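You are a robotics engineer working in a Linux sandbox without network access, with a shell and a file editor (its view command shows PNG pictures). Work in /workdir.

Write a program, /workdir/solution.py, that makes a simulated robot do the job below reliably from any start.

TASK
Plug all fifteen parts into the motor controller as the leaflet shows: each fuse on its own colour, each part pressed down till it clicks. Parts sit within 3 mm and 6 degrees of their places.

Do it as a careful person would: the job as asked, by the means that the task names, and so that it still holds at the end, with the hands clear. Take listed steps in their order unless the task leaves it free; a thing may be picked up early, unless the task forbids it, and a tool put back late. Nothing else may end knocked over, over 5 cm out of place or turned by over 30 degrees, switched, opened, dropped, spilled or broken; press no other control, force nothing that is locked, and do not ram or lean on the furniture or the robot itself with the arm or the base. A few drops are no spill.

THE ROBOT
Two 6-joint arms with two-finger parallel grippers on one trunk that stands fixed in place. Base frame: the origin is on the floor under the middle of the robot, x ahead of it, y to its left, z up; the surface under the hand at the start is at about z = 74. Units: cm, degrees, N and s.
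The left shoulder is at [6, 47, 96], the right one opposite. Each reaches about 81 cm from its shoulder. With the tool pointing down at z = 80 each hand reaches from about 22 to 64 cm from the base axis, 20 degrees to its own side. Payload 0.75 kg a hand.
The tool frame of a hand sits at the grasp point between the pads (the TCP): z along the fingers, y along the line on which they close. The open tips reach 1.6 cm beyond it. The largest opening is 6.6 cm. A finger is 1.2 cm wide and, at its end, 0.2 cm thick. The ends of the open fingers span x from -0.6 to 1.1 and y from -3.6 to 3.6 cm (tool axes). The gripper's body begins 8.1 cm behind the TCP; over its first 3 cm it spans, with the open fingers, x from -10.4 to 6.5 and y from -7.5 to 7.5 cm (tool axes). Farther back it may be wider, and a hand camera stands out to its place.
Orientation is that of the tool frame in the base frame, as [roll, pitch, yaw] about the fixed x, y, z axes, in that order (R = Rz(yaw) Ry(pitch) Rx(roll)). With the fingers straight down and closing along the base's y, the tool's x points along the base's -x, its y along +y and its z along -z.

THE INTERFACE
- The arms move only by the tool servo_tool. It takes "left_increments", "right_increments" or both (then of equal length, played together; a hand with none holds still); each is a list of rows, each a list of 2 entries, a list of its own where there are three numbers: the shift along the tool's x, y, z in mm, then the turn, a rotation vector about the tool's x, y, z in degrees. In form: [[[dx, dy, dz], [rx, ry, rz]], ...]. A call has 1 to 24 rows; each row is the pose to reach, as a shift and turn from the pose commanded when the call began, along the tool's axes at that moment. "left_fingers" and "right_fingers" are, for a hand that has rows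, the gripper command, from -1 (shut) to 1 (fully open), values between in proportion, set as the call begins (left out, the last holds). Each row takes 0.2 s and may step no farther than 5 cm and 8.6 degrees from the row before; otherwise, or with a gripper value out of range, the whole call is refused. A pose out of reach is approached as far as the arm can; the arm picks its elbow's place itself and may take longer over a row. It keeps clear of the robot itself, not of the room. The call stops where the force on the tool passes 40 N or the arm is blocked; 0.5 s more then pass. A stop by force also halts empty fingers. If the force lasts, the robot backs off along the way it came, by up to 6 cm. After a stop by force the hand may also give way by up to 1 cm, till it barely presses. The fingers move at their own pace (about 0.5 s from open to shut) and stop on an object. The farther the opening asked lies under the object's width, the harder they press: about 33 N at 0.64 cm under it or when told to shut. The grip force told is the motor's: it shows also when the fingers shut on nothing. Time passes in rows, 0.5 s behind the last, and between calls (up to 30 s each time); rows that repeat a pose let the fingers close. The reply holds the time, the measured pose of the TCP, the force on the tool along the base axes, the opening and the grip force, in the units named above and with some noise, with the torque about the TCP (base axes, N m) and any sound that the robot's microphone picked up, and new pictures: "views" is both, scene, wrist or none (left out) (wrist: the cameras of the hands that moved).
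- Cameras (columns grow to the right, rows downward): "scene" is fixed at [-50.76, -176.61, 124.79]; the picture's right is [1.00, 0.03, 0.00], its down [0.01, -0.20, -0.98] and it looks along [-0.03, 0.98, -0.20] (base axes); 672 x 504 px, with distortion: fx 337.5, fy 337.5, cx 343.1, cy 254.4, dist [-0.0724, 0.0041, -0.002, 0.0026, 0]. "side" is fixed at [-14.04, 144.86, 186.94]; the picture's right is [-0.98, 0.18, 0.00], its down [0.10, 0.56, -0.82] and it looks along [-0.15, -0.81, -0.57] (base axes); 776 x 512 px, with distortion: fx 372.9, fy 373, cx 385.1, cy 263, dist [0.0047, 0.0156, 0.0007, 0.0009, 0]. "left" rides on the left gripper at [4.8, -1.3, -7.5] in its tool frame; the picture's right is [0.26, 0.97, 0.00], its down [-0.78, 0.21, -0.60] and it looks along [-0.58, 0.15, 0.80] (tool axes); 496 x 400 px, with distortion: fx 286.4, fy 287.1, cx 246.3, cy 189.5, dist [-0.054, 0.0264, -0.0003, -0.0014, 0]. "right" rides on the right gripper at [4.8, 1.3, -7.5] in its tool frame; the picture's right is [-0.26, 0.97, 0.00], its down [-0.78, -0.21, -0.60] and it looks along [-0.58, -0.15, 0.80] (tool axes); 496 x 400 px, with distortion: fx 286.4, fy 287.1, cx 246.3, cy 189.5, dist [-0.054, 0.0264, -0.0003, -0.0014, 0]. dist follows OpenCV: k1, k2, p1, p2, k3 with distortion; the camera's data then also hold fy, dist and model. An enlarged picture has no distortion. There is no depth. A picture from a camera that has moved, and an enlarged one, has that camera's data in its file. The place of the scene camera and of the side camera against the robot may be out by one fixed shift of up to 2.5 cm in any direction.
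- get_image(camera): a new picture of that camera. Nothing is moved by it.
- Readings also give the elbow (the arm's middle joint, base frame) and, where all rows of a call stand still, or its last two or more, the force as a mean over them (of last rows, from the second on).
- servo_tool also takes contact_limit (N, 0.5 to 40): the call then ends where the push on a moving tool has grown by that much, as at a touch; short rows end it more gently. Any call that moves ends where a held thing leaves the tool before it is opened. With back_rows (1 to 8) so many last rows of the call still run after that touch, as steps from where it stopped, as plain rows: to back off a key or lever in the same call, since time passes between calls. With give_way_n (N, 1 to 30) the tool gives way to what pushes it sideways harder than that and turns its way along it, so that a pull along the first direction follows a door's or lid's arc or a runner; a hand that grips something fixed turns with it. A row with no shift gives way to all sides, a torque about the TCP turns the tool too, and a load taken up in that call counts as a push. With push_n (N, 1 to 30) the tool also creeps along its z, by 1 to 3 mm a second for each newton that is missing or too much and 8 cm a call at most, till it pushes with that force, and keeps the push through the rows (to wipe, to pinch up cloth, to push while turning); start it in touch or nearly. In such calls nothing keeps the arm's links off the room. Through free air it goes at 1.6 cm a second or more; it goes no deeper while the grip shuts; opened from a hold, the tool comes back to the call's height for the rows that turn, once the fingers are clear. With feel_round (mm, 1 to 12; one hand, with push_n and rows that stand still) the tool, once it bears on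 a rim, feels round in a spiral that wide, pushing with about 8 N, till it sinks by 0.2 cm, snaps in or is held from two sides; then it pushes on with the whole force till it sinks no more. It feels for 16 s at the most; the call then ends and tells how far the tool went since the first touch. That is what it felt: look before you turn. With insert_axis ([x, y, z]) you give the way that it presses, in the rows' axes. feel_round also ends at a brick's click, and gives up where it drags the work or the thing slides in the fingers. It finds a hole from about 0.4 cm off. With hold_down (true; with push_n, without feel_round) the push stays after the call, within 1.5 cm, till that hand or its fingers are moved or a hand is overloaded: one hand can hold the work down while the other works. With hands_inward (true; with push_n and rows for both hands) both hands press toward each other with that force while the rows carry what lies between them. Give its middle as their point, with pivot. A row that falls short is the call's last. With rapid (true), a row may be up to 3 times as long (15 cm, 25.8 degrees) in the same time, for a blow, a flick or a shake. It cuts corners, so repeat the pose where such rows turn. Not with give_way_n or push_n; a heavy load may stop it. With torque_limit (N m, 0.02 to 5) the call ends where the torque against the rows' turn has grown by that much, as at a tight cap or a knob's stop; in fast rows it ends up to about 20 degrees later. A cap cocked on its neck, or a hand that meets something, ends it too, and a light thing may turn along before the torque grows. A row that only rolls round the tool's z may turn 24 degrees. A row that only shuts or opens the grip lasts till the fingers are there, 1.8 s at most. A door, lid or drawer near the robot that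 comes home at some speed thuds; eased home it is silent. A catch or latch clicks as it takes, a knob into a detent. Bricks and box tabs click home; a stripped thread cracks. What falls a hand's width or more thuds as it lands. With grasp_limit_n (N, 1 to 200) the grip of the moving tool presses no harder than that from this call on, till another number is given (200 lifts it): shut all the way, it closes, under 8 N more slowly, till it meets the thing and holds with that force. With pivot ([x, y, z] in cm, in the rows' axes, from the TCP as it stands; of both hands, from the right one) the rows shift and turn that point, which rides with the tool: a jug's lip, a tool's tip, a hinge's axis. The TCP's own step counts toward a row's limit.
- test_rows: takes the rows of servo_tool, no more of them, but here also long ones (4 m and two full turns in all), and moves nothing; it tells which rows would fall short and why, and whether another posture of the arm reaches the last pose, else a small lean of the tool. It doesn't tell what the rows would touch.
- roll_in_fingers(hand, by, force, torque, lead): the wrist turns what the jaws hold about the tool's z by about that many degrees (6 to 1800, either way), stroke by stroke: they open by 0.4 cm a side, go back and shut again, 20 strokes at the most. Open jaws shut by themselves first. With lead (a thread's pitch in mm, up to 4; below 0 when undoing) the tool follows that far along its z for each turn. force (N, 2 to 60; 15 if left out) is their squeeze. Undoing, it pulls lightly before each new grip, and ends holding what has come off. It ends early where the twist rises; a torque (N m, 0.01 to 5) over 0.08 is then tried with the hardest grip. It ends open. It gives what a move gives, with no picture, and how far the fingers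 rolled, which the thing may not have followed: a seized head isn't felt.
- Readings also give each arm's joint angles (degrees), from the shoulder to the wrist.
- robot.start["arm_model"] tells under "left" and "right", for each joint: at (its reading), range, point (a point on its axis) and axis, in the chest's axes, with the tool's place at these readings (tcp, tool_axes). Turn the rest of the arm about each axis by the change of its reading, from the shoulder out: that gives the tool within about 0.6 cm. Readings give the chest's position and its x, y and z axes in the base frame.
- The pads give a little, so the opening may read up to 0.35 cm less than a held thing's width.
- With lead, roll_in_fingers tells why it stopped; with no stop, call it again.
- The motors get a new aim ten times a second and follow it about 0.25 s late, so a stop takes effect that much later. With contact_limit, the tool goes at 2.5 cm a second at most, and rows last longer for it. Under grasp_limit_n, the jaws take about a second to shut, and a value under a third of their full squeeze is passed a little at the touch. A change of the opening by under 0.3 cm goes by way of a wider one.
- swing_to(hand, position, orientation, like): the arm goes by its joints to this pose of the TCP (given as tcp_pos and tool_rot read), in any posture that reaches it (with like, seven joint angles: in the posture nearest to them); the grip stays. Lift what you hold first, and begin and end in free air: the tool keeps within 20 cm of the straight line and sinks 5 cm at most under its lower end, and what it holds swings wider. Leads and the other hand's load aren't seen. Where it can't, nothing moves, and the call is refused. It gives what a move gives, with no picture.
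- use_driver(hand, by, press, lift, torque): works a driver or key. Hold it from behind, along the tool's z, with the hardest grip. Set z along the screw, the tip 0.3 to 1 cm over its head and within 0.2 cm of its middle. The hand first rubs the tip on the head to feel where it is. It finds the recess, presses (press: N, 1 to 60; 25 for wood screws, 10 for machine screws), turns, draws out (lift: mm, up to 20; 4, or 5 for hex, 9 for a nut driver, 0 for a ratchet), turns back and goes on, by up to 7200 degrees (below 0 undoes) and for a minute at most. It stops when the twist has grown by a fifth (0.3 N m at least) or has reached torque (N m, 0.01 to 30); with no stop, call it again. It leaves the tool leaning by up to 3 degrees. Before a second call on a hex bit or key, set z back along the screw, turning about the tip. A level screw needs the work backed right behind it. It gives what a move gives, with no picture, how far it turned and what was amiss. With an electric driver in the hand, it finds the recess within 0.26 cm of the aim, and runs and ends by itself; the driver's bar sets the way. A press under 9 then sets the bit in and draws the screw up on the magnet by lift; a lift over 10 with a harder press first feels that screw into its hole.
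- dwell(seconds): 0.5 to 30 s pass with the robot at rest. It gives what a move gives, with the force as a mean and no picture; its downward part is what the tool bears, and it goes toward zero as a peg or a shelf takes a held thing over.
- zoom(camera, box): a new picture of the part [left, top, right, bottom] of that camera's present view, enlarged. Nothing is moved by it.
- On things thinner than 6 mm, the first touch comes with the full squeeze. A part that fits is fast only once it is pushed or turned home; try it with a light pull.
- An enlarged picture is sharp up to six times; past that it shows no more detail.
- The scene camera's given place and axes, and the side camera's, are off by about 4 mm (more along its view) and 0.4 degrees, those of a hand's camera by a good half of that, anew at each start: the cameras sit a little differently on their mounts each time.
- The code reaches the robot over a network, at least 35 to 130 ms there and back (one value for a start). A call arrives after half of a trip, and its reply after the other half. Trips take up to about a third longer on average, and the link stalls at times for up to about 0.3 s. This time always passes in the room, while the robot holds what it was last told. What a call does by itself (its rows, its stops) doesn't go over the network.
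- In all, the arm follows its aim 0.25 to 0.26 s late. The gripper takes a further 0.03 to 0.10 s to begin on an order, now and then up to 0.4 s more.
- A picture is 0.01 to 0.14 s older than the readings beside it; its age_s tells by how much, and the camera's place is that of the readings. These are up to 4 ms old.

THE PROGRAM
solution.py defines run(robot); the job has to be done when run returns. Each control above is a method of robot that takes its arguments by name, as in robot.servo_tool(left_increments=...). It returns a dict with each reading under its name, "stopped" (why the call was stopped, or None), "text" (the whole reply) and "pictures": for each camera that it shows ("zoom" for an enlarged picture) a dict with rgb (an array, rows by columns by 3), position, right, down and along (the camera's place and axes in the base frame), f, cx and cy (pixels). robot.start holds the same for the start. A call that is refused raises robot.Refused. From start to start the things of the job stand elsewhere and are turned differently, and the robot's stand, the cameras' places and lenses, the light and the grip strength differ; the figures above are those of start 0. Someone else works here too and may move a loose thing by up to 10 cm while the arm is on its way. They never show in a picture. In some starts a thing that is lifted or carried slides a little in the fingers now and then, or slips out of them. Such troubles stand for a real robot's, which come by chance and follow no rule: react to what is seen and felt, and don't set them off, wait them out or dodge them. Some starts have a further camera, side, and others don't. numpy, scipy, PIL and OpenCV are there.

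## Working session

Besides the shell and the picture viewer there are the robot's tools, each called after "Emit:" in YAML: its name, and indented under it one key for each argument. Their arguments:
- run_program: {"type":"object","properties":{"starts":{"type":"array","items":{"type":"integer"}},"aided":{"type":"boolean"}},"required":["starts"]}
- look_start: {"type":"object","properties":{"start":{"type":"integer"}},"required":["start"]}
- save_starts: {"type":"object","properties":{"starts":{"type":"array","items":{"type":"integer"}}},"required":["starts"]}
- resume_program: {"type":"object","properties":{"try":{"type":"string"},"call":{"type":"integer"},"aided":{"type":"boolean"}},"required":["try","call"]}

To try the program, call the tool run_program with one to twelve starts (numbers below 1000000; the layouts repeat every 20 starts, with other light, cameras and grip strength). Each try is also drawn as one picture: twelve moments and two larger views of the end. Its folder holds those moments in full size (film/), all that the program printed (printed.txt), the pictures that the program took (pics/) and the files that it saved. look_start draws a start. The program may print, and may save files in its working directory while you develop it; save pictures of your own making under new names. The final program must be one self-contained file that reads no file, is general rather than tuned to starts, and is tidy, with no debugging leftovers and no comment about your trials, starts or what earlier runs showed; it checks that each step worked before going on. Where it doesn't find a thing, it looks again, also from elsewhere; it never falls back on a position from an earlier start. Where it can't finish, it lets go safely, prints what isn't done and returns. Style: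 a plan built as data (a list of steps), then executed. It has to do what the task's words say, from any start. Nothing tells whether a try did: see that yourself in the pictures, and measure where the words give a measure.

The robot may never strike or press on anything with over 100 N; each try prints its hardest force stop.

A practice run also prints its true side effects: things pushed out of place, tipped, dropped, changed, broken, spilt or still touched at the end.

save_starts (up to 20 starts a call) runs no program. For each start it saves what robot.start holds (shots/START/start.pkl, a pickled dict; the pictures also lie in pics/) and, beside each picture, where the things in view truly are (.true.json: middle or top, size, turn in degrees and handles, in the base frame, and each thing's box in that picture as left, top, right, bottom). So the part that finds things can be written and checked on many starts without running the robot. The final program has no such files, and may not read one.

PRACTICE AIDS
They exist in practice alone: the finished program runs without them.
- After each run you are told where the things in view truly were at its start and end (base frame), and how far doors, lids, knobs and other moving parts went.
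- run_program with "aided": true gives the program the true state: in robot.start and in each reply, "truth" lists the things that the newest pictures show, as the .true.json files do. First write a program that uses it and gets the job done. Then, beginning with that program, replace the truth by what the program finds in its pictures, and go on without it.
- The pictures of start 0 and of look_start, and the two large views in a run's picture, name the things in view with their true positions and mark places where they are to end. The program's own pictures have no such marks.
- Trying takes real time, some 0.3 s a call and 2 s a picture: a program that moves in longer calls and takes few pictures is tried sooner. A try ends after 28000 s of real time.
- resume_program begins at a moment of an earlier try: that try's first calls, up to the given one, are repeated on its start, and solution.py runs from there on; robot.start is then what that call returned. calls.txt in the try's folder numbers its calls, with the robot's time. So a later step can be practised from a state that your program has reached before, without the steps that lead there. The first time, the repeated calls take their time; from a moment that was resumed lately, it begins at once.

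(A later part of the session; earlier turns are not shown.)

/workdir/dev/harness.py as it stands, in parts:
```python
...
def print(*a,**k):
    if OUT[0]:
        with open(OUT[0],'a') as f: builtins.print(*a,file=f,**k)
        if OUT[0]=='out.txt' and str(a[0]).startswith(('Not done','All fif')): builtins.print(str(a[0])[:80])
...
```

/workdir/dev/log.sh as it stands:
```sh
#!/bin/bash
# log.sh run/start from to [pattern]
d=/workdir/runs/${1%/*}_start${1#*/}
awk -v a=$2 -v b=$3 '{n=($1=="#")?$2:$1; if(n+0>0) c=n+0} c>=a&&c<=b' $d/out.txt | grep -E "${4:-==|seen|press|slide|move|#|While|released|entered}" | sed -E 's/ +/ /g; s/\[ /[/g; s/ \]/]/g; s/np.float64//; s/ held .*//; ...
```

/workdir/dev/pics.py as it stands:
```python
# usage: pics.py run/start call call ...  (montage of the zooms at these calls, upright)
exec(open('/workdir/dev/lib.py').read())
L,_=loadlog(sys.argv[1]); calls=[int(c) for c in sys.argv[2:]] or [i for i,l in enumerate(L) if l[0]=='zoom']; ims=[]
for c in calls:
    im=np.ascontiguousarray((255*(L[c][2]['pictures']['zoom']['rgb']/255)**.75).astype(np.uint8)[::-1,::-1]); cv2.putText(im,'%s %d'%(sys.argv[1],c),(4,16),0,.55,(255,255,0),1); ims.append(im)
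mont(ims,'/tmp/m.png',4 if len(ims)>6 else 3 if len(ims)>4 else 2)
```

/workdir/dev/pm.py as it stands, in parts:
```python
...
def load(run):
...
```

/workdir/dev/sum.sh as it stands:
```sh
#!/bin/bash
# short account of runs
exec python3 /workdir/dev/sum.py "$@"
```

Emit:
run_program:
  starts: [21,22,23,24]

```text
start 21: the program ran to its end; ended at 1040 s after 894 calls; force stops 1, the hardest at 40 N; side effects: none; picture: runs/032_start21/film.png
truly, at the start (base frame, cm): processor module middle [49.0, -24.3, 76.1], turned -90.0 degrees; display module middle [63.0, 24.5, 76.2], turned -90.0 degrees; driver module middle [56.0, 26.9, 76.4], turned -90.0 degrees; driver module middle [56.0, 21.6, 76.4], turned -90.0 degrees; driver module middle [56.0, 16.3, 76.4], turned -90.0 degrees; terminal plug middle [63.0, -17.3, 76.5], turned -90.0 degrees; terminal plug middle [63.0, -22.6, 76.5], turned -90.0 degrees; terminal plug middle [63.0, -27.9, 76.5], turned -90.0 degrees; plug-in relay middle [49.0, 25.0, 77.3], turned -90.0 degrees; plug-in relay middle [49.0, 17.5, 77.3], turned -90.0 degrees; red fuse middle [56.0, -22.6, 76.2], turned -90.0 degrees; blue fuse middle [56.0, -27.9, 76.2], turned -90.0 degrees; yellow fuse middle [56.0, -17.3, 76.2], turned -90.0 degrees; encoder knob middle [63.0, 17.0, 76.8], turned -90.0 degrees; encoder knob middle [49.0, -17.3, 76.8], turned -90.0 degrees; black patch plug middle [54.9, -39.8, 74.6], turned -90.0 degrees
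truly, at the end (base frame, cm): processor module middle [49.0, -24.2, 76.1], turned -90.0 degrees; display module middle [63.0, 24.5, 76.2], turned -90.0 degrees; driver module middle [55.0, 8.8, 77.7], turned -90.0 degrees; driver module middle [55.0, 4.6, 77.7], turned -90.0 degrees; driver module middle [55.0, 0.4, 77.7], turned -90.0 degrees; terminal plug middle [60.4, 8.8, 77.8], turned -90.0 degrees; terminal plug middle [60.4, 4.6, 77.8], turned -90.0 degrees; terminal plug middle [60.4, 0.4, 77.8], turned -90.0 degrees; plug-in relay middle [60.4, -4.8, 78.6], turned -90.0 degrees; plug-in relay middle [60.5, -10.0, 78.6], turned -91.0 degrees; blue fuse middle [56.0, -27.9, 76.2], turned -90.0 degrees; yellow fuse middle [56.0, -17.3, 76.2], turned -90.0 degrees; encoder knob middle [63.0, 17.0, 76.8], turned -90.0 degrees; encoder knob middle [49.0, -17.3, 76.8], turned -90.0 degrees; small black lid middle [46.8, 35.4, 75.8], turned -90.0 degrees; black patch plug middle [54.9, -39.8, 74.6], turned -90.0 degrees
Not done: plug a red fuse into 10 A; plug a blue fuse into 15 A; plug a yellow f
calls 895 real 2265 cpu 119 clicks 8

start 22: the program ran to its end; ended at 832 s after 722 calls; force stops 0; side effects: none; picture: runs/032_start22/film.png
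truly, at the start (base frame, cm): processor module middle [49.0, -24.3, 76.1], turned -90.0 degrees; display module middle [63.0, 24.5, 76.2], turned -90.0 degrees; driver module middle [56.0, 26.9, 76.4], turned -90.0 degrees; driver module middle [56.0, 21.6, 76.4], turned -90.0 degrees; driver module middle [56.0, 16.3, 76.4], turned -90.0 degrees; terminal plug middle [63.0, -17.3, 76.5], turned -90.0 degrees; terminal plug middle [63.0, -22.6, 76.5], turned -90.0 degrees; terminal plug middle [63.0, -27.9, 76.5], turned -90.0 degrees; plug-in relay middle [49.0, 25.0, 77.3], turned -90.0 degrees; plug-in relay middle [49.0, 17.5, 77.3], turned -90.0 degrees; red fuse middle [56.0, -22.6, 76.2], turned -90.0 degrees; blue fuse middle [56.0, -27.9, 76.2], turned -90.0 degrees; yellow fuse middle [56.0, -17.3, 76.2], turned -90.0 degrees; encoder knob middle [63.0, 17.0, 76.8], turned -90.0 degrees; encoder knob middle [49.0, -17.3, 76.8], turned -90.0 degrees; small black lid middle [46.8, 35.4, 75.8], turned -90.0 degrees
truly, at the end (base frame, cm): processor module middle [49.6, 7.8, 77.5], turned -91.0 degrees; display module middle [49.5, 0.3, 77.5], turned -91.0 degrees; driver module middle [54.8, 8.7, 77.7], turned -91.0 degrees; driver module middle [54.8, 4.5, 77.7], turned -92.0 degrees; driver module middle [54.7, 0.3, 77.7], turned -91.0 degrees; terminal plug middle [60.2, 8.6, 77.8], turned -91.0 degrees; terminal plug middle [60.2, 4.4, 77.8], turned -91.0 degrees; terminal plug middle [60.1, 0.2, 77.8], turned -91.0 degrees; plug-in relay middle [60.0, -5.0, 78.6], turned -91.0 degrees; plug-in relay middle [59.9, -10.2, 78.6], turned -91.0 degrees; red fuse middle [54.8, -4.1, 77.6], turned -91.0 degrees; blue fuse middle [54.7, -7.5, 77.6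], turned -91.0 degrees; yellow fuse middle [54.7, -10.9, 77.6], turned -91.0 degrees; encoder knob middle [49.4, -5.5, 78.1], turned -91.0 degrees; encoder knob middle [49.4, -10.3, 78.1], turned -91.0 degrees; small black lid middle [46.8, 35.4, 75.8], turned -90.0 degrees
All fifteen parts have clicked home.
calls 723 real 1698 cpu 83 clicks 15

start 23: the program ran to its end; ended at 969 s after 796 calls; force stops 0; side effects: none; picture: runs/032_start23/film.png
truly, at the start (base frame, cm): processor module middle [49.0, -24.2, 76.1], turned -90.0 degrees; display module middle [63.0, 24.5, 76.2], turned -90.0 degrees; driver module middle [56.0, 26.9, 76.4], turned -90.0 degrees; driver module middle [56.0, 21.6, 76.4], turned -90.0 degrees; driver module middle [56.0, 16.3, 76.4], turned -90.0 degrees; terminal plug middle [63.0, -17.3, 76.5], turned -90.0 degrees; terminal plug middle [63.0, -22.6, 76.5], turned -90.0 degrees; terminal plug middle [63.0, -27.9, 76.5], turned -90.0 degrees; plug-in relay middle [49.0, 25.0, 77.3], turned -90.0 degrees; plug-in relay middle [49.0, 17.5, 77.3], turned -90.0 degrees; red fuse middle [56.0, -22.6, 76.2], turned -90.0 degrees; blue fuse middle [56.0, -27.9, 76.2], turned -90.0 degrees; yellow fuse middle [56.0, -17.3, 76.2], turned -90.0 degrees; encoder knob middle [63.0, 17.0, 76.8], turned -90.0 degrees; encoder knob middle [49.0, -17.3, 76.8], turned -90.0 degrees; controller main board middle [55.0, -0.5, 76.7], turned -90.0 degrees
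truly, at the end (base frame, cm): processor module middle [49.8, 8.0, 77.4], turned -91.0 degrees; display module middle [49.7, 0.5, 77.5], turned -90.0 degrees; driver module middle [55.0, 8.9, 77.7], turned -91.0 degrees; driver module middle [55.0, 4.7, 77.7], turned -91.0 degrees; driver module middle [54.9, 0.5, 77.7], turned -91.0 degrees; terminal plug middle [60.4, 8.8, 77.8], turned -91.0 degrees; terminal plug middle [60.4, 4.6, 77.8], turned -90.0 degrees; terminal plug middle [60.3, 0.4, 77.8], turned -91.0 degrees; plug-in relay middle [60.2, -4.8, 78.6], turned -90.0 degrees; plug-in relay middle [60.2, -9.9, 78.7], turned -91.0 degrees; red fuse middle [55.0, -3.9, 77.6], turned -91.0 degrees; blue fuse middle [55.0, -7.3, 77.5], turned -91.0 degrees; yellow fuse middle [54.9, -10.7, 77.6], turned -91.0 degrees; encoder knob middle [49.6, -5.3, 78.1], turned -90.0 degrees; encoder knob middle [49.6, -10.1, 78.1], turned -88.0 degrees; small black lid middle [46.8, 35.4, 75.8], turned -90.0 degrees
All fifteen parts have clicked home.
calls 797 real 1964 cpu 88 clicks 15

start 24: the program ran to its end; ended at 893 s after 767 calls; force stops 0; side effects: none; picture: runs/032_start24/film.png
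truly, at the start (base frame, cm): processor module middle [49.0, -24.3, 76.1], turned -90.0 degrees; display module middle [63.0, 24.5, 76.2], turned -90.0 degrees; driver module middle [56.0, 26.9, 76.4], turned -90.0 degrees; driver module middle [56.0, 21.6, 76.4], turned -90.0 degrees; driver module middle [56.0, 16.3, 76.4], turned -90.0 degrees; terminal plug middle [63.0, -17.3, 76.5], turned -90.0 degrees; terminal plug middle [63.0, -22.6, 76.5], turned -90.0 degrees; terminal plug middle [63.0, -27.9, 76.5], turned -90.0 degrees; plug-in relay middle [49.0, 25.0, 77.3], turned -90.0 degrees; plug-in relay middle [49.0, 17.5, 77.3], turned -90.0 degrees; red fuse middle [56.0, -22.6, 76.2], turned -90.0 degrees; blue fuse middle [56.0, -27.9, 76.2], turned -90.0 degrees; yellow fuse middle [56.0, -17.3, 76.2], turned -90.0 degrees; encoder knob middle [63.0, 17.0, 76.8], turned -90.0 degrees; encoder knob middle [49.0, -17.3, 76.8], turned -90.0 degrees; cup carrier middle [52.5, 59.5, 76.9], turned -90.0 degrees
truly, at the end (base frame, cm): processor module middle [49.7, 7.9, 77.4], turned -91.0 degrees; display module middle [49.6, 0.4, 77.5], turned -91.0 degrees; driver module middle [54.9, 8.8, 77.7], turned -91.0 degrees; driver module middle [54.8, 4.6, 77.7], turned -91.0 degrees; driver module middle [54.8, 0.4, 77.7], turned -91.0 degrees; terminal plug middle [60.3, 8.7, 77.8], turned -91.0 degrees; terminal plug middle [60.2, 4.5, 77.8], turned -91.0 degrees; terminal plug middle [60.2, 0.2, 77.8], turned -91.0 degrees; plug-in relay middle [60.1, -4.9, 78.6], turned -90.0 degrees; plug-in relay middle [60.0, -10.1, 78.6], turned -91.0 degrees; red fuse middle [54.9, -4.1, 77.5], turned -91.0 degrees; blue fuse middle [54.8, -7.5, 77.6], turned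 -91.0 degrees; yellow fuse middle [54.8, -10.9, 77.6], turned -91.0 degrees; encoder knob middle [49.5, -5.4, 78.1], turned -87.0 degrees; encoder knob middle [49.4, -10.2, 78.1], turned -90.0 degrees; small black lid middle [46.8, 35.4, 75.8], turned -90.0 degrees
All fifteen parts have clicked home.
calls 768 real 1890 cpu 90 clicks 15
```

```bash
cd /workdir; dev/sum.sh 032 | cut -c1-220
```

```text
--- 032_start21
MOTOR1@44: #31 r0/30>mat #57 l-30/35>seat in 24N z1.1 4.1deg[-0.7, -4.0, -0.0]
MOTOR2@118: #98 r0/25>mat #122 r180/-45>mat #148 l180/-50>seat in 24N z0.6 1.0deg
MOTOR3@248: #191 r30/50>seat in 24N z1.5 5.7deg[0.9, -5.6, -0.1] z0.9 0.7deg
RELAY1@318: #249 l0/30>mat #274 r0/50>seat in 24N z1.1 1.4deg
RELAY2@395: #312 l0/30>mat #337 r0/40>seat in 26N z0.1 2.6deg
DRIVER1@474: #378 l0/30>seat in 24N z0.9 5.7deg[0.1, -5.7, -0.7] z1.1 2.4deg
DRIVER2@546: #436 l0/40>seat in 20N z0.9 4.4deg[-0.4, -4.4, -0.2]
DRIVER3@583: #471 l0/50>seat !the driver has turned in the fingers #498 l0/0held>mat #514 l180/-45>seat in 24N z1.0 3.3deg
10A@697: #553 r0/40>seat in NOHOME31N in NOHOME31N in NOHOME31N in NOHOME31N in NOHOME31N !the red fuse does not go into 10 A #761 r0/0held>seat in !stopped in row 7 (right hand): the force on the tool passed its limit  
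--- 032_start22
MOTOR1@42: #31 r0/30>mat #55 l0/40>seat in 24N z0.8 0.6deg
MOTOR2@112: #93 r0/25>mat #118 l0/50>seat in 24N z1.0 1.4deg
MOTOR3@185: #153 r30/50>seat in 24N z1.1 4.0deg[-0.2, -3.9, -0.7]
RELAY1@230: #191 l180/25>mat #217 r0/45>seat in 26N z0.8 0.8deg
RELAY2@309: #258 l0/25>mat #282 r0/35>seat in 26N z0.1 1.9deg
DRIVER1@383: #323 l0/25>seat in 20N z1.0 4.3deg[0.1, -4.2, -0.7]
DRIVER2@424: #358 l0/35>seat in 20N z0.9 4.2deg[-0.4, -3.9, -1.4]
DRIVER3@463: #393 l0/45>seat in 24N z0.8 3.6deg[-0.3, -3.5, -0.8]
10A@500: #428 r0/35>seat in 20N z0.5 0.2deg
15A@540: #464 r0/25>seat in 24N z0.6 0.5deg
20A@577: #499 r0/25>seat in 24N z0.6 2.1deg
PROCESSOR@614: #537 r0/20>mat #562 l0/25>seat in 26N z0.9 2.6deg
DISPLAY@700: #603 l0/35>seat in 20N z0.5 1.1deg
SPEED@740: #641 l300/35>seat in 20N z-0.1 0.9deg
TORQUE@778: #676 r0/25>seat in 20N z0.2 2.0deg <All fifteen parts have clicked home.>
--- 032_start23
MOTOR1@45: #31 r0/30>mat #55 l0/40>seat in 24N z0.9 1.2deg
MOTOR2@121: #94 r0/25>mat #119 l0/50>seat in 24N z1.0 2.2deg
MOTOR3@200: #157 r0/25>mat #181 r30/45>seat in 24N z0.9 1.7deg
RELAY1@279: #219 l180/25>mat #245 r0/50>seat in 24N z0.8 1.7deg
RELAY2@361: #284 l0/25>mat #308 r0/35>seat in 24N z0.4 2.4deg
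DRIVER1@439: #347 l0/25>seat in 24N z0.7 4.0deg[-0.3, -4.0, -0.5]
DRIVER2@482: #383 l0/35>seat in 24N z0.8 4.9deg[-0.4, -4.8, -0.9] z0.9 2.5deg
DRIVER3@544: #438 l0/45>seat in 20N z0.8 3.8deg[-0.6, -3.6, -1.0]
10A@583: #473 r0/35>seat in 20N z0.6 2.6deg
15A@626: #509 r0/25>seat in 20N z0.5 1.6deg
20A@665: #545 r0/25>seat in 20N z0.4 0.6deg
PROCESSOR@703: #581 r0/20>mat #606 l0/25>seat in NOHOME31N z2.1 6.2deg[5.9, -1.9, 0.5] 20N z0.2 0.8deg
DISPLAY@827: #678 l0/35>seat in 24N z0.5 0.9deg
SPEED@872: #717 l315/35>seat in 20N z-0.1 0.9deg
TORQUE@914: #753 r345/25>seat in 20N z-0.2 0.9deg <All fifteen parts have clicked home.>
--- 032_start24
MOTOR1@45: #31 r0/35>mat #56 l0/40>seat in 24N z0.8 0.7deg
MOTOR2@119: #94 r0/25>mat #119 l0/50>seat in 20N z1.0 2.0deg
MOTOR3@196: #157 r30/50>seat in 24N z0.8 1.5deg
RELAY1@246: #203 l0/25>mat #228 r0/50>seat in 24N z0.6 0.9deg
RELAY2@325: #269 l0/25>mat #294 r0/40>seat in 26N z0.6 1.2deg
DRIVER1@402: #335 l0/25>seat in 24N z0.8 4.5deg[-0.1, -4.5, -0.3]
DRIVER2@448: #373 l0/35>seat in 24N z0.8 4.0deg[-0.1, -3.9, -0.9]
DRIVER3@492: #413 l0/45>seat in 20N z0.8 2.6deg
10A@529: #448 r0/40>seat in 24N z0.4 2.5deg
15A@572: #486 r0/30>seat in 24N z0.5 2.4deg
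20A@612: #525 r0/25>seat in 24N z0.3 2.5deg
PROCESSOR@650: #563 r0/25>mat #588 l0/25>seat in 24N z0.3 1.0deg
DISPLAY@729: #627 l0/35>seat in 24N z0.5 0.9deg
SPEED@770: #663 l300/35>seat in 20N z-0.1 4.8deg[0.9, -0.1, -4.7] z-0.1 0.9deg
TORQUE@838: #721 r0/25>seat in 20N z-0.0 1.7deg <All fifteen parts have clicked home.>
```

```bash
cd /workdir && dev/log.sh 032/21 553 625 'move|press|slide|#|While|==|released|seen|entered' | head -60; dev/log.sh 032/21 761 900 '#|While|==|released|board|FAILED' | head -50
```

```text
553 released [-0.1 0.5 1. 0.6 -3.1 -0.8]
553 == 10 A t 697 r 0 40 [1. -22.] -> seat [0. 0. 0.] c3
554 move l [-12.02 26.04 9.96] miss [-0.02 0.04 -0.04 0.29 -0. -0.18] F [10.6, -5.8, -4.3] op 2.79 0.0
555 move r [0.65 -22.13 4.05] miss [-0.12 -0.01 -0.1 0.05 0.19 -0.32] F [-0.1, -0.3, 4.2] op 2.06 0.0
557 move r [0.91 -22.06 2.56] miss [0.05 -0.02 0.13 -0.1 0.15 0.03] F [-7.6, -4.1, 5.9] op 2.06 0.2
559 move r [1.07 -21.96 1.73] miss [0.16 0.09 0.11 -0.03 0.09 0.18] F [-7.6, -4.5, 5.7] op 2.06 0.1
560 press r 1.5 {'opening': 0, 'grasp_limit_n': 4} went [-0.03 0.02 -0.02 -0.18 0.27 0.14] F [-2.6, -1.2, -0.7] op 0.94 0.0
561 press r 1.5 {'grasp_limit_n': 200} went [-0.01 -0.01 -0.06 -0.01 0.18 0.12] F [-1.1, 0.4, -0.3] op 0.48 6.1
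562 move r [1.19 -21.87 2.64] miss [0.15 0.08 0.48 0.24 -0.3 0.16] F [6.5, 4.2, -8.9] op 0.48 7.3
563 move r [0.07 -3.65 4.68] miss [-0.22 -0.06 -0.45 -0.36 0.43 -0.2] F [-7.1, -8.2, 4.3] op 0.48 6.2
564 move l [-3.95 9.74 8.8] miss [0.03 -0. 0.05 0.18 -0.07 0.09] F [-12.2, 8.2, 0.3] op 6.58 0.0
567 > seen mm [-2.9 1. 9.] rot [-1. 1.3 -0.4] slip [0.3 -0.5 -0.4 0.7 0.8 -0.1]
568 move r [0.1 -3.67 4.07] miss [-0.08 0. -0.2 -0.11 0.18 -0.15] F [14.8, 18.2, -7.4] op 0.48 6.5
570 > seen mm [-2.7 0.1 3.6] rot [-2.9 2.3 -1.2] slip [0.6 -0.8 0.2 2.8 2.2 -1.]
571 move r [0.07 -3.63 3.76] miss [-0.09 0.05 0.08 -0.12 0.25 0.04] F [11.2, 15.1, -5.7] op 0.48 6.5
572 slide r [0. 0. 0.] went [-0. -0.04 -0.04 0.15 0. -0.1] F [-9.0, -11.6, 7.3] op 0.48 6.5
574 > seen mm [-1.5 1. -0.7] rot [-0. -0.3 -0.5] slip [-0.2 0.3 -0.5 0.4 -0.6 0.3]
575 slide r [0.23 0.03 0.] went [0.13 0.06 -0.07 -0.16 0.21 -0.13] F [-11.2, -13.4, 6.1] op 0.48 6.7
577 > seen mm [-0.9 0.6 -0.9] rot [-0.9 1.3 -0.3] slip [0.2 -0.4 -0.5 0.4 1.4 -0.6]
578 slide r [0.17 0.02 0.] went [0.09 -0. -0.05 -0.06 -0. 0.1] F [-11.7, -13.2, 5.9] op 0.48 7.2
580 > seen mm [-0.8 0.6 -1.] rot [-1.2 3. -0.1] slip [0.3 -0. -0.7 0.1 1.7 -0.2]
580 entered True mm [-0.8 0.6 -1.] rot [-1.2 3. -0.1]
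581 press r 10 went [0.1 -0.2 -0.17 -0.07 0.07 -0.27] F [6.0, 8.3, 2.9] op 0.48 6.4
583 > seen mm [-0.8 0.7 -1.6] rot [5.2 6.4 0.8] slip [0.1 2.4 -1.5 -5.4 3.3 3.8]
584 press r 17 went [-0.21 0.01 -0.59 0.17 0.49 -0.25] F [5.2, 5.5, 4.0] op 0.48 6.6
586 > seen mm [-0.8 0.6 -2.8] rot [6. 6.2 0.6] slip [-5.1 -0.3 -2.2 -0.5 -0.8 0.4]
587 press r 21 went [0.01 0.02 -0.02 -0.24 -0.07 -0.14] F [-5.0, -4.4, 13.0] op 0.48 6.0
589 > seen mm [-0.7 0.8 -2.7] rot [5.9 6. 0.5] slip [-0.1 0.2 -0.1 -0.1 -0.1 0.1]
590 press r 25 went [0.01 0.01 -0. -0.22 0.12 -0.22] F [-1.8, -0.3, 14.2] op 0.46 5.7
592 > seen mm [-0.7 0.8 -2.7] rot [5.9 6.2 0.5] slip [0. -0. -0. -0.3 0. -0.2]
593 press r 28 went [-0. 0.02 -0. -0.2 0.03 -0.22] F [-3.8, -3.7, 16.5] op 0.48 5.7
595 > seen mm [-0.6 0.7 -2.7] rot [5.8 6.1 0.5] slip [-0.1 -0. 0. -0.3 -0. -0.1]
596 press r 31 went [-0. 0. 0.01 -0.1 -0.01 -0.26] F [1.0, 2.7, 18.6] op 0.48 5.9
598 > seen mm [-0.6 0.7 -2.7] rot [5.7 6.1 0.6] slip [-0. 0. -0. -0.2 -0. -0.2]
599 press r 0 went [-0.03 -0.01 0.03 -0.07 0.21 -0.01] F [-5.4, -6.5, -1.5] op 0.48 6.0
600 move r [-0. -3.78 2.93] miss [-0.14 -0. -0.37 -0.35 0.21 -0.07] F [14.0, 16.5, -13.8] op 0.48 5.8
601 move r [0.27 -3.59 4.24] miss [0.27 0.19 1.01 0.31 -0.68 0.06] F [8.5, 10.7, -8.0] op 0.48 6.0
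602 move r [-0.35 -3.58 3.33] miss [-0.27 0.09 -0.23 -0.03 0.32 0.05] F [-2.7, -3.7, 3.8] op 0.48 6.6
604 > seen mm [-1.6 1.1 2.9] rot [-2.2 -4.9 2.1] slip [-0.7 -0.4 1.5 0.3 -5.3 -2.7]
605 move r [0.12 -3.97 3.52] miss [0.15 -0.27 -0.13 -0.23 -0.19 0.07] F [-10.1, -14.0, 3.2] op 0.48 5.7
607 > seen mm [-2.3 -3.2 4.1] rot [-0.4 -0.3 -0.1] slip [0.1 -0. -0.1 0.2 -0.1 -0.]
608 move r [0.13 -3.54 3.12] miss [0.08 0.1 0.12 0.15 -0.19 -0.03] F [-10.9, -15.3, 5.6] op 0.48 6.0
609 slide r [0. 0. 0.] went [-0. -0. -0.1 0.02 -0.09 -0.1] F [-1.5, -1.3, 6.5] op 0.48 6.5
611 > seen mm [0.4 -0.2 -0.6] rot [-0.2 1. 0.2] slip [-0.2 -0.7 -0.1 0.2 1.3 -0.5]
612 slide r [-0.11 -0.03 0.] went [-0.06 -0.03 -0.21 -0.41 -0.28 0.18] F [7.5, 9.3, 4.5] op 0.41 4.5
614 > seen mm [0.3 -0.1 -1.] rot [0.2 0.6 0.6] slip [-1.5 0.4 -1.2 -0.8 -0.1 0.4]
614 entered True mm [0.3 -0.1 -1.] rot [0.2 0.6 0.6]
615 press r 10 went [-0. 0.01 -0. -0.2 -0.05 0.21] F [-0.9, -3.0, 3.8] op 0.39 3.9
617 > seen mm [0.4 -0.1 -1.1] rot [0.3 0.6 0.9] slip [0. 0.1 0. -0.3 0.1 0.1]
618 press r 17 went [0. 0.01 0. -0.22 0.06 0.18] F [-0.9, -2.6, 7.8] op 0.37 3.4
620 > seen mm [0.4 0. -1.] rot [0. 0.6 1.1] slip [-0. 0. -0.1 0. -0. -0.1]
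621 press r 21 went [0.01 0.02 -0.01 -0.34 0.04 0.18] F [6.1, 7.9, 10.3] op 0.37 3.2
623 > seen mm [0.4 0. -1.1] rot [0.2 1.1 1.6] slip [0.1 -0.1 0.1 -0.6 0.4 0.2]
624 press r 25 went [-0. 0.01 -0. -0.35 -0.06 0.17] F [-6.6, -7.2, 13.9] op 0.37 3.2
761 board [0.15 0. -0.22 0.09 0.57 -0.8]
761 == 10 A t 906 r 0 0
 # 802 servo_tool t 943.5 | stopped in row 7 (right hand): the force on the tool passed its limit at 40 N (the readings are from after the stop); the commanded pose is no
While trying to plug a red fuse into 10 A: stopped in row 7 (right hand): the force on the tool passed its limit at 40 N (the readings are from after the stop); the comma
811 board [0.1 -0.24 -0.16 -0.06 0.53 -0.69]
While trying to plug a red fuse into 10 A: there is no way to move the red fuse
821 board [0.08 -0.1 -0.12 0.11 0.44 -0.84]
While trying to plug a red fuse into 10 A: there is no way to move the red fuse
830 board [0.1 -0.1 -0.13 0.03 0.53 -0.86]
While trying to plug a red fuse into 10 A: there is no way to move the red fuse
840 board [0.11 -0.11 -0.17 0.06 0.45 -0.79]
While trying to plug a red fuse into 10 A: there is no way to move the red fuse
849 board [0.15 -0.11 -0.2 0.06 0.39 -0.77]
While trying to plug a red fuse into 10 A: there is no way to move the red fuse
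859 board [0.17 -0.07 -0.19 0.02 0.42 -0.78]
While trying to plug a red fuse into 10 A: there is no way to move the red fuse
868 board [0.09 -0.08 -0.15 -0.05 0.36 -0.84]
While trying to plug a red fuse into 10 A: there is no way to move the red fuse
878 board [0.13 -0.14 -0.18 0.11 0.46 -0.65]
While trying to plug a red fuse into 10 A: there is no way to move the red fuse
887 board [0.08 -0.08 -0.14 0.21 0.59 -0.66]
Not done: plug a red fuse into 10 A; plug a blue fuse into 15 A; plug a yellow fuse into 20 A; plug a processor into PROCESSOR; plug a display into DISPLAY; plug a knob i
```

```bash
cd /workdir && grep -h -A1 "'opening': 0" runs/032*/out.txt | grep -v '^--' | awk '/opening/{a=$(NF-1)"/"$NF} !/opening/{printf "%s>%s/%s ", a,$(NF-1),$NF}'; echo; dev/log.sh 032/21 795 822 'move|press|#|While|==|seen|find' | head -50; python3 dev/pics.py 032/21 800 801 811 $(python3 - <<'EOF'
import pickle
L,_=pickle.load(open('/workdir/runs/032_start21/log.pkl','rb')); print(*[i for i in range(812,822) if L[i][0]=='zoom'])
EOF
)
```

```text
2.04/11.2>1.99/28.5 2.35/7.3>2.28/27.9 2.07/7.6>1.99/29.4 2.06/5.3>1.99/29.2 2.11/3.0>2.01/30.0 2.35/7.1>2.28/28.4 2.36/7.0>2.28/28.6 2.67/8.5>2.58/29.8 2.67/7.9>2.58/29.4 2.69/2.5>2.58/29.0 2.67/4.8>2.58/28.8 1.14/10.4>1.09/27.1 2.06/4.2>1.09/29.8 1.14/10.3>1.09/26.8 1.14/9.1>1.1/18.9 1.17/11.4>1.09/27.3 0.94/0.0>0.48/6.1 2.06/9.1>2.0/30.8 2.06/7.8>1.97/33.0 2.06/4.1>1.97/32.3 2.06/9.3>1.97/32.7 2.38/7.7>2.29/31.1 2.67/4.1>2.58/32.3 2.64/2.9>2.58/30.4 2.67/6.4>2.58/32.9 2.67/8.4>2.58/32.5 1.16/7.1>1.1/29.4 1.16/10.8>1.1/33.1 1.13/11.1>1.1/30.0 0.41/32.7>0.41/33.2 0.41/26.1>0.41/26.2 0.41/32.8>0.41/32.5 4.87/9.8>4.78/32.8 4.84/5.5>4.76/31.4 4.52/12.0>4.47/30.4 1.91/13.0>1.86/33.5 1.94/6.4>1.88/33.1 2.09/5.0>1.98/29.8 2.09/8.7>1.98/29.7 2.09/7.0>2.02/28.1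 2.09/7.8>1.98/28.2 2.09/5.8>1.98/29.1 2.38/3.4>2.27/27.5 2.66/7.9>2.59/28.0 2.66/8.2>2.59/28.5 2.66/8.3>2.59/28.5 2.66/5.3>2.59/28.8 1.15/5.9>1.08/30.1 1.15/10.1>1.08/26.8 1.15/10.0>1.08/30.1 1.15/11.1>1.08/30.2 0.4/27.7>0.4/27.2 0.43/12.6>0.4/30.1 0.43/25.8>0.4/30.2 4.86/5.7>4.79/29.6 4.86/7.9>4.79/28.5 4.86/8.1>4.79/28.5 4.54/7.6>4.46/28.2 1.94/11.3>1.91/29.5 1.91/3.8>1.8/28.0 2.05/6.6>1.98/29.5 2.05/7.6>1.98/28.2 2.08/4.8>2.01/28.2 2.05/7.8>1.98/28.2 2.36/6.8>2.29/28.3 2.67/2.9>2.6/29.5 2.67/8.4>2.6/29.5 2.7/8.4>2.6/30.3 2.64/3.3>2.6/28.1 1.15/6.8>1.08/27.3 1.18/10.4>1.08/26.6 1.18/11.6>1.08/27.3 0.4/28.1>0.4/27.8 0.43/25.4>0.43/24.3 0.43/25.5>0.43/25.5 4.84/5.1>4.77/29.8 4.84/11.5>4.77/27.8 4.56/3.1>4.46/29.3 1.92/4.5>1.86/26.5 1.92/7.1>1.86/29.9 1.95/8.2>1.89/29.4 
795 > seen mm [0.2 -0.9 0.2] rot [-1.9 4.5 -3.6] slip [0. -0.1 0. 0.1 0.2 -0.2]
796 press r 25 went [-0.01 0.02 -0. -0.57 -0.04 0.2] F [-2.5, -0.9, 14.0] op 0.37 3.3
798 > seen mm [0.2 -0.9 0.3] rot [-2.6 4.4 -3.3] slip [-0. -0. 0. 0. 0. -0.1]
799 press r 28 went [0.02 0.02 -0. -0.55 0.1 0.2] F [-6.8, -7.4, 18.2] op 0.37 3.6
801 > seen mm [0.2 -0.8 0.4] rot [-3.2 4.7 -3.1] slip [0. 0. -0.2 0. 0.2 -0.1]
 # 802 servo_tool t 943.5 | stopped in row 7 (right hand): the force on the tool passed its limit at 40 N (the readings are from after the stop); the commanded pose is no
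While trying to plug a red fuse into 10 A: stopped in row 7 (right hand): the force on the tool passed its limit at 40 N (the readings are from after the stop); the comma
803 press l -2 {'opening': 7.58} went [-0.03 -0. 0.01 0.02 0.06 -0.04] F [3.9, -2.8, -3.1] op 6.58 0.1
804 move l [-4.1 9.47 8.59] miss [0.07 -0.04 0.04 -0.17 -0.2 0.04] F [9.2, -6.5, -0.8] op 6.58 0.2
806 move r [0.43 -3.21 5.18] miss [0.32 0.25 1.93 0.95 -0.9 -0.02] F [4.2, 4.6, -7.3] op 0.29 30.0
807 move r [0.63 -3.02 8.33] miss [0.2 0.18 1.45 1.05 -1.04 -0.08] F [12.5, 16.8, -7.6] op 0.29 30.0
809 move r [-12.01 -26.03 10.15] miss [-0.01 -0.03 0.15 -0.3 -0.12 0.] F [11.1, 5.3, -4.3] op 0.29 29.8
810 move l [-16.71 11.97 20.28] miss [-0.28 -0.2 -0.11 -0.01 0. -0.5] F [10.5, -11.0, -0.8] op 6.58 0.1
While trying to plug a red fuse into 10 A: there is no way to move the red fuse
812 press l -2 {'opening': 7.58} went [-0.09 0.04 -0.04 0.28 0.04 0.04] F [-0.5, 0.7, -4.0] op 6.58 0.0
813 move l [-16.78 12.02 20.27] miss [0.02 0.02 0.03 0.04 -0.08 0.08] F [-4.0, 4.1, -3.4] op 6.58 0.1
815 move r [-11.8 -25.95 11.26] miss [0.27 0.11 0.61 0.21 -0.55 0.02] F [2.4, 0.5, -7.2] op 0.29 29.9
816 move r [-11.5 -25.81 12.28] miss [0.31 0.14 0.72 0.24 -0.64 0.04] F [4.6, 0.5, -5.8] op 0.29 29.7
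817 move r [-11.52 -25.86 12.38] miss [-0.02 -0.06 0.1 -0.12 -0.01 0.04] F [-3.8, -1.1, -2.4] op 0.29 30.1
819 move r [-11.98 -26.13 10.] miss [0.02 -0.13 0. -0.32 0.02 0.17] F [0.5, 1.6, 4.8] op 0.29 30.1
820 move l [-16.49 12.23 20.4] miss [-0.07 0.07 0.02 0.19 0.14 -0.41] F [2.6, -1.8, 2.6] op 6.58 0.1
While trying to plug a red fuse into 10 A: there is no way to move the red fuse
822 press l -2 {'opening': 7.58} went [0. -0.01 -0.01 -0.06 0.06 0.04] F [-0.2, 0.7, -3.7] op 6.58 0.1
```

View /tmp/m.png

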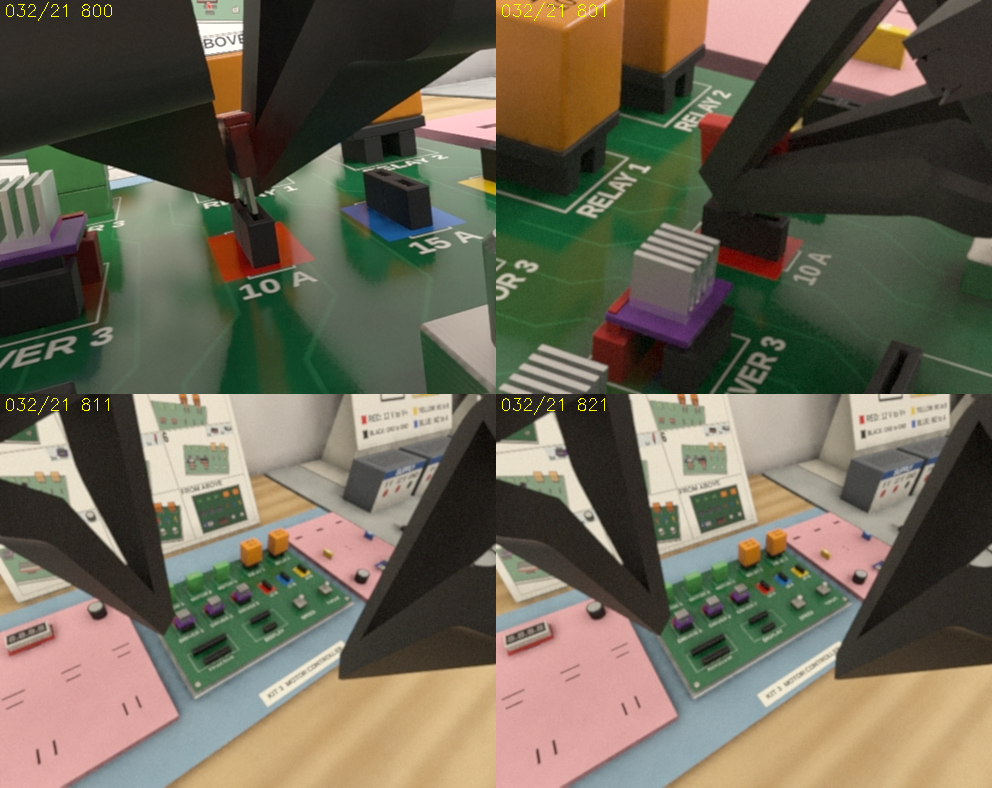

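```bash
cd /workdir && dev/log.sh 032/21 30 552 'While|==|seen|released|find' | awk '/seen/{split($0,a,"slip \\["); n=split(a[2],s," "); big=0; for(i=1;i<=6;i++){v=s[i]+0; if(v<0)v=-v; if((i<=3&&v>1.8)||(i>3&&v>3.5))big=1}; if(!big) next} {print}' | grep -v " find.*{}" | tail -52; dev/log.sh 032/23 625 680 'press|seen|released|entered|#'
```

```text
31 find relay 0.52 [-5.97 25.54 -1.31 -0. -0.09 0.17]
31 find relay 0.46 [-6.02 18.05 -1.24 -0.28 0.19 0.17]
31 find display 0.64 [7.86 25.02 -1.21 0.13 0.38 -0.06]
31 find driver 0.48 [0.98 27.43 -1.19 0.02 -0.11 -0.07]
31 find driver 0.41 [0.99 16.85 -1.19 0.11 -0.08 0.01]
31 find driver 0.39 [0.99 22.14 -1.19 0.02 -0.12 -0.01]
31 find knob 0.63 [8.05 17.53 -0.42 -0. -0.02 0.]
31 == MOTOR 1 t 44 r 0 30 [8. -17.] -> mat [0. 0. 0.] c13
47 > seen mm [-3.4 0.9 11.4] rot [-1.2 -0.2 0.4] slip [1.3 0.2 -2.8 0.4 -0.3 -0.8]
57 released [0.8 1. 1.2 -0.2 -1. 1.1]
57 == MOTOR 1 t 74 l -30 35 [-11. 0.] -> seat [0. 0. 0.] c4
78 > seen mm [0.1 0.2 -0.4] rot [-1.4 -4.5 1.7] slip [-1.1 0.2 0.6 -1.8 -5. -1.2]
98 released [0.3 0.3 1.1 -0.7 -4. -0.]
98 == MOTOR 2 t 118 r 0 25 [8. -22.] -> mat [0. 0. 0.] c21
112 > seen mm [-0.6 1.1 13.8] rot [-1. -0.4 0.4] slip [0.9 0.2 -2.7 0.4 -0.3 -0.9]
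122 released [2.3 1.6 0.9 -0.5 -0.2 -0.5]
122 == MOTOR 2 t 150 r 180 -45 [-11. 0.] -> mat [-127. 0. 127.] c26
148 released [0.5 1.8 0.7 1.4 0.9 0.6]
148 == MOTOR 2 t 193 l 180 -50 [-9. 0.] -> seat [0. 0. 0.] c13
191 released [-0. 0. 0.6 -0.5 -0.2 -0.8]
191 == MOTOR 3 t 248 r 30 50 [8. -27.] -> seat [0. 0. 0.] c14
207 > seen mm [-1.9 1. 18.4] rot [-0.4 0.4 0.7] slip [1.2 -0.1 -2.4 -0.6 1. -0.6]
228 released [0.3 -0.4 1.5 0.9 -5.6 -0.1]
241 > seen mm [-0.3 -0.4 -6.2] rot [-0.3 -4.5 0.2] slip [1.1 -0.1 -2.6 -1.6 1.9 -1.6]
249 released [-0. -0.4 0.9 -0.1 -0.7 -0.2]
249 == RELAY 1 t 318 l 0 30 [-6. 26.] -> mat [0. 0. 0.] c17
274 released [0.7 -3. 0.1 -0.3 1.3 1.2]
274 == RELAY 1 t 350 r 0 50 [-11. -0.] -> seat [0. 0. 0.] c9
288 > seen mm [3. 0.3 11.2] rot [0.5 -2.5 -0.1] slip [1.1 0. 3.1 0.1 -1.9 0.3]
312 released [-0.4 0.1 1.1 -1.2 -0.1 -0.7]
312 == RELAY 2 t 395 l 0 30 [-6. 18.] -> mat [0. 0. 0.] c10
337 released [2.3 -2. 0.1 -0.3 1.2 1.4]
337 == RELAY 2 t 427 r 0 40 [-11. -0.] -> seat [0. 0. 0.] c2
378 released [0.3 -0.3 0.1 -1.9 -0.6 -1.6]
378 == DRIVER 1 t 474 l 0 30 [1. 27.] -> seat [0. 0. 0.] c0
416 released [0.8 0.1 0.9 0.1 -5.7 -0.7]
436 released [0.4 -0.2 1.1 0.1 -2.3 -0.8]
436 == DRIVER 2 t 546 l 0 40 [1. 22.] -> seat [0. 0. 0.] c3
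471 released [0.5 -0. 0.9 -0.4 -4.4 -0.2]
471 == DRIVER 3 t 583 l 0 50 [1. 17.] -> seat [0. 0. 0.] c12
While trying to plug a driver into DRIVER 3: the driver has turned in the fingers
498 == DRIVER 3 t 617 l 0 0
514 released [-0. -1.3 -0.1 -1.6 0.4 -0.1]
514 == DRIVER 3 t 633 l 180 -45 [-11. -0.] -> seat [0. 0. 0.] c15
627 > seen mm [-0.8 0.6 -1.] rot [0.5 0.1 0.1] slip [0.1 0. -0.1 -0.2 0.1 -0.2]
630 > seen mm [-0.5 0.4 -1.4] rot [0.7 0.3 -0.] slip [0. 0. -0. -0. 0.1 -0.]
630 entered True mm [-0.5 0.4 -1.4] rot [0.7 0.3 -0.]
631 press l 10 went [0.01 -0.01 -0.03 0.04 0.06 -0.2] F [0.4, -1.0, 4.6] op 4.79 28.0
633 > seen mm [-0.5 0.3 -1.7] rot [0.9 0.4 -0.1] slip [0. 0. -0. -0.1 0.1 -0.1]
634 press l 17 went [-0.02 -0.05 -0.03 0.06 -0.08 -0.24] F [0.9, -0.5, 7.9] op 4.79 27.6
636 > seen mm [-0.3 0.1 -2.] rot [1. 0.3 -0.7] slip [-0.1 0. -0.1 0.1 -0. 0.3]
637 press l 21 went [0.01 -0.03 -0.13 -0.01 0. -0.16] F [-1.1, 1.8, 9.8] op 4.75 27.7
639 > seen mm [-0.2 -0. -2.6] rot [2.4 0.4 -1.1] slip [-0.3 0.3 -0.5 -1.1 0.1 0.8]
640 press l 25 went [-0.03 -0.09 -0.32 0.04 0. 0.12] F [3.1, -2.7, 9.8] op 4.72 26.0
642 > seen mm [-0.3 -0.1 -3.8] rot [5.6 0.2 -1.8] slip [-0.8 0.7 -1.6 -2.6 -0.1 2.2]
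643 press l 28 went [-0.03 -0.03 -0.15 -0.04 0.04 0.37] F [-1.3, 1.1, 13.7] op 4.72 26.1
645 > seen mm [-0.3 0. -5.4] rot [6.1 -0.5 -0.8] slip [-0.2 0.1 0. -0.6 -0.8 -0.3]
646 press l 31 went [0.03 0.04 -0.08 0.15 0.03 0.31] F [-3.1, 5.5, 16.7] op 4.72 26.6
648 > seen mm [-0.3 -0.1 -5.8] rot [5.4 -1. -0.3] slip [-0.2 -0.2 -0.4 0.7 -0.5 -0.5]
649 press l 1 went [0. 0.02 0.03 -0.08 0. 0.2] F [-1.2, 0.9, -0.4] op 4.75 26.6
650 press l 1 {'grasp_limit_n': 1} went [-0.01 0.01 -0. -0.06 0.08 0.09] F [-0.6, 0.7, -0.9] op 4.82 3.6
651 press l 1 {'opening': 6.42} went [0. -0. 0.01 -0. -0. 0.] F [-0.7, 0.5, -1.6] op 6.44 0.0
654 released [0.1 0.3 2.1 5.9 -1.9 0.5]
661 press l 1.5 {'opening': 0, 'grasp_limit_n': 4} went [-0. 0.04 -0.1 -0.05 0.09 0.04] F [-2.8, 1.0, -0.1] op 4.86 8.1
662 press l 1.5 {'grasp_limit_n': 200} went [0. 0.01 0. 0.01 0.01 0.01] F [-1.6, 1.7, 0.4] op 4.79 28.5
666 > seen mm [-0. -0.1 -5.9] rot [4.8 -1.2 -0.2] slip [0.5 0.1 0.5 0.1 0.8 0.1]
668 press l 10 went [0. -0.01 -0. -0. 0.12 -0.02] F [1.0, -1.7, 5.8] op 4.79 29.0
670 > seen mm [-0.2 -0.2 -6.] rot [0.4 0.6 -0.1] slip [0. 0.1 0. -0.4 0.2 -0.1]
 # 671 servo_tool t 820.2 | heard: snap
671 press l 17 went [-0.01 0.02 -0.06 0.09 -0.02 -0.07] F [-0.9, 1.7, 8.2] op 4.79 28.3
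672 press l 20 went [-0.02 -0.04 -0.12 0.04 0.11 -0.05] F [-7.1, 8.0, 17.2] op 4.79 28.6
673 press l 1 went [0. 0.02 0.04 -0.03 -0. 0.12] F [-3.1, 1.6, 0.2] op 4.79 29.0
674 press l 1 {'grasp_limit_n': 1} went [0. 0. 0. 0.03 0.01 0.02] F [-1.3, 1.2, -0.6] op 4.86 3.5
675 press l 1 {'opening': 6.460000000000001} went [0. 0. 0. 0. 0. 0.] F [-1.3, 0.5, -0.6] op 6.48 0.1
678 released [0.3 0. 0.2 0.4 -0.7 -0.1]
```

```bash
cd /workdir && dev/log.sh 032/24 663 722 'sight|seen|released|==' | cut -c1-130 | head -48; python3 dev/pics.py 032/24 720 721
```

```text
663 sight display 0.75 1.3 1359 at [-5.05 0.83 0.11 0.9 -0.11 0.09] by [-0.02 -0.03 -0.01 0.23 1.25 0.58]
663 sight display 0.75 1.3 1358 at [-5.05 0.83 0.11 0.91 -0.1 0.11] by [-0.02 -0.03 -0.01 0.24 1.26 0.6]
663 released [-0.5 0.3 0.5 0.9 -0.1 0.1]
663 == SPEED t 770 l 300 35 [8. 18.] -> seat [0. 0. 0.] c2
666 sight knob 0.71 0.9 101 at [7.97 17.56 -0.41 -0.05 -0.07 -0.] by [-0.04 0.04 0. -0.02 0.02 -0.]
668 sight knob 0.69 0.8 133 at [7.99 17.56 -0.41 0.11 0.11 -0.] by [0.02 0. 0. 0.16 0.17 0.]
677 sight knob 0.50 1.7 361 at [-5.43 -4.68 2.81 1.13 0.6 -0.06] by [-0. 0.02 0.1 -0.12 -0.06 -0.]
677 sight knob 0.50 1.9 364 at [-5.45 -4.63 2.83 4.29 2.36 -0.06] by [-0.02 0.07 0.12 3.05 1.69 0.]
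677 sight knob 0.49 1.8 358 at [-5.46 -4.63 2.83 3.57 2.21 -0.05] by [-0.03 0.06 0.12 2.32 1.54 0.01]
677 sight knob 0.50 1.9 364 at [-5.45 -4.63 2.82 4.52 2.23 -0.1] by [0.05 -0.05 0.1 -5.42 -3.38 -0.06]
677 sight knob 0.51 1.7 357 at [-5.42 -4.67 2.81 1.31 0.49 -0.02] by [-0.06 0.15 0.09 8.75 4.77 0.03]
677 sight knob 0.49 1.9 361 at [-5.46 -4.64 2.82 3.19 3.63 -4.2] by [0.04 0.1 0.11 4.72 -2.24 -0.42]
677 sight knob 0.51 1.7 360 at [-5.42 -4.67 2.81 1.38 0.4 3.95] by [-0.06 -0.02 0.1 -2.9 4.66 0.13]
677 sight knob 0.50 1.7 361 at [-5.43 -4.67 2.81 1.42 0.62 -0.13] by [0.15 -0.24 0.03 -18.96 -10.91 -0.07]
677 sight knob 0.51 1.7 359 at [-5.43 -4.67 2.81 1.37 0.65 0.01] by [-0.15 0.29 0.05 19.24 10.87 0.04]
677 sight knob 0.49 1.9 366 at [-5.46 -4.64 2.82 3.06 3.81 -5.31] by [0.12 -0.05 0.09 -5.93 -7.83 -0.06]
677 sight knob 0.50 1.7 365 at [-5.43 -4.67 2.81 1.53 0.65 5.19] by [0.02 -0.16 0.08 -13.12 -1.23 0.13]
677 sight knob 0.51 1.7 358 at [-5.42 -4.67 2.81 1.32 0.59 -3.91] by [0.01 0.22 0.08 13.97 -0.76 -0.15]
677 sight knob 0.51 1.7 359 at [-5.43 -4.67 2.81 1.41 0.55 3.88] by [-0.17 0.12 0.08 6.66 12.18 0.22]
677 sight knob 0.26 4.4 315 at [-5.74 -4.15 3.02 36.15 23.68 0.85] by [-0.07 0.12 0.13 2.16 3.74 1.8]
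677 sight knob 0.19 4.7 302 at [-5.15 -5.3 2.71 -27.98 -13.6 -0.66] by [0.03 -0.16 -0.15 3.96 4.24 -1.27]
677 > seen mm [-5.2 -1.1 8.9] rot [1.1 0.6 -0.1] slip [-0.4 0.1 -0.9 0. -0.1 -0.]
680 sight knob 0.55 1.6 357 at [-5.25 -4.81 2.45 0.33 -0.2 -0.12] by [-0. 0.01 0. -0.03 -0.09 -0.]
680 sight knob 0.56 1.5 357 at [-5.24 -4.8 2.45 0.59 -0.18 -0.12] by [0. 0.02 0. 0.23 -0.07 0.]
680 sight knob 0.56 1.5 353 at [-5.24 -4.81 2.45 0.56 -0.25 -0.12] by [0. 0.02 0. 0.2 -0.14 -0.]
680 sight knob 0.55 1.7 360 at [-5.27 -4.75 2.46 4.17 0.69 -0.24] by [0.05 -0.05 0. -4.89 -4.12 -0.24]
680 sight knob 0.56 1.5 355 at [-5.24 -4.81 2.45 0.5 -0.26 -0.08] by [-0.07 0.14 -0.01 8.84 4.78 0.08]
680 sight knob 0.55 1.6 359 at [-5.25 -4.8 2.45 0.85 0.06 -4.14] by [0.07 0.06 -0. 3.16 -4.96 -0.08]
680 sight knob 0.57 1.6 358 at [-5.24 -4.81 2.44 0.52 -0.29 3.88] by [-0.06 -0.03 -0.01 -2.85 4.73 0.03]
680 sight knob 0.57 1.5 355 at [-5.24 -4.81 2.45 0.5 -0.3 -0.21] by [0.15 -0.25 -0.06 -19.01 -11.03 -0.19]
680 sight knob 0.57 1.6 349 at [-5.24 -4.8 2.44 0.66 -0.19 -0.03] by [-0.15 0.29 -0.06 19.43 10.79 0.19]
680 sight knob 0.57 1.6 355 at [-5.24 -4.8 2.44 0.7 -0.04 -5.43] by [0.15 -0.08 -0.03 -7.59 -10.79 -0.14]
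680 sight knob 0.52 1.6 356 at [-5.26 -4.77 2.45 2.43 0.31 5.16] by [0.01 -0.14 -0.02 -11.33 -0.73 0.05]
680 sight knob 0.56 1.6 359 at [-5.24 -4.81 2.45 0.46 -0.24 -3.95] by [0.01 0.21 -0.02 13.97 -0.81 0.06]
680 sight knob 0.57 1.6 352 at [-5.24 -4.81 2.45 0.52 -0.34 3.82] by [-0.17 0.11 -0.02 6.7 12.04 0.15]
680 sight knob 0.24 4.1 315 at [-5.52 -4.38 2.62 31.98 20.9 0.8] by [-0.03 0.01 -0. -1.16 1.8 1.69]
680 sight knob 0.28 3.0 350 at [-5.21 -4.86 2.38 -6.77 -6.06 0.51] by [-0.21 0.4 -0.24 25.77 13.05 1.21]
680 > seen mm [-3. -0.7 5.3] rot [0.3 -0.2 -0.1] slip [0. 0. -0.1 -0.1 -0.1 0.]
684 sight knob 0.57 1.5 358 at [-4.82 -5.06 1.99 -0.26 -0.12 -0.27] by [0. -0. -0. 0.04 0.13 -0.]
684 sight knob 0.60 1.5 354 at [-4.82 -5.06 1.99 -0.18 -0.16 -0.27] by [0.01 0. -0. 0.12 0.09 0.]
684 sight knob 0.60 1.5 354 at [-4.82 -5.06 1.99 -0.18 -0.16 -0.27] by [0.01 0. -0. 0.12 0.09 0.]
684 sight knob 0.59 1.5 354 at [-4.82 -5.06 1.98 -0.14 -0.15 -0.3] by [0.08 -0.12 -0.02 -8.55 -4.81 -0.01]
684 sight knob 0.59 1.5 346 at [-4.82 -5.06 1.99 -0.28 -0.19 -0.24] by [-0.06 0.12 -0.02 8.73 4.97 0.]
684 sight knob 0.60 1.5 359 at [-4.82 -5.06 1.99 -0.18 -0.08 -4.27] by [0.08 0.04 -0.01 2.78 -4.93 0.02]
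684 > seen mm [1.6 1. 0.7] rot [-0.2 -0.1 -4.3] slip [0. 0. 0. 2.4 0.2 3.2]
687 sight knob 0.57 1.5 349 at [-4.83 -5.06 1.98 -0.27 -0.21 -4.11] by [-0. 0.01 -0. 0.26 0.01 0.]
687 sight knob 0.57 1.7 362 at [-4.85 -5.01 2. 3.3 0.46 -4.1] by [-0.03 0.07 0.02 3.86 0.56 0.01]
687 sight knob 0.57 1.7 362 at [-4.85 -5.01 2. 3.3 0.4 -4.1] by [-0.02 0.07 0.02 3.86 0.5 0.01]
```

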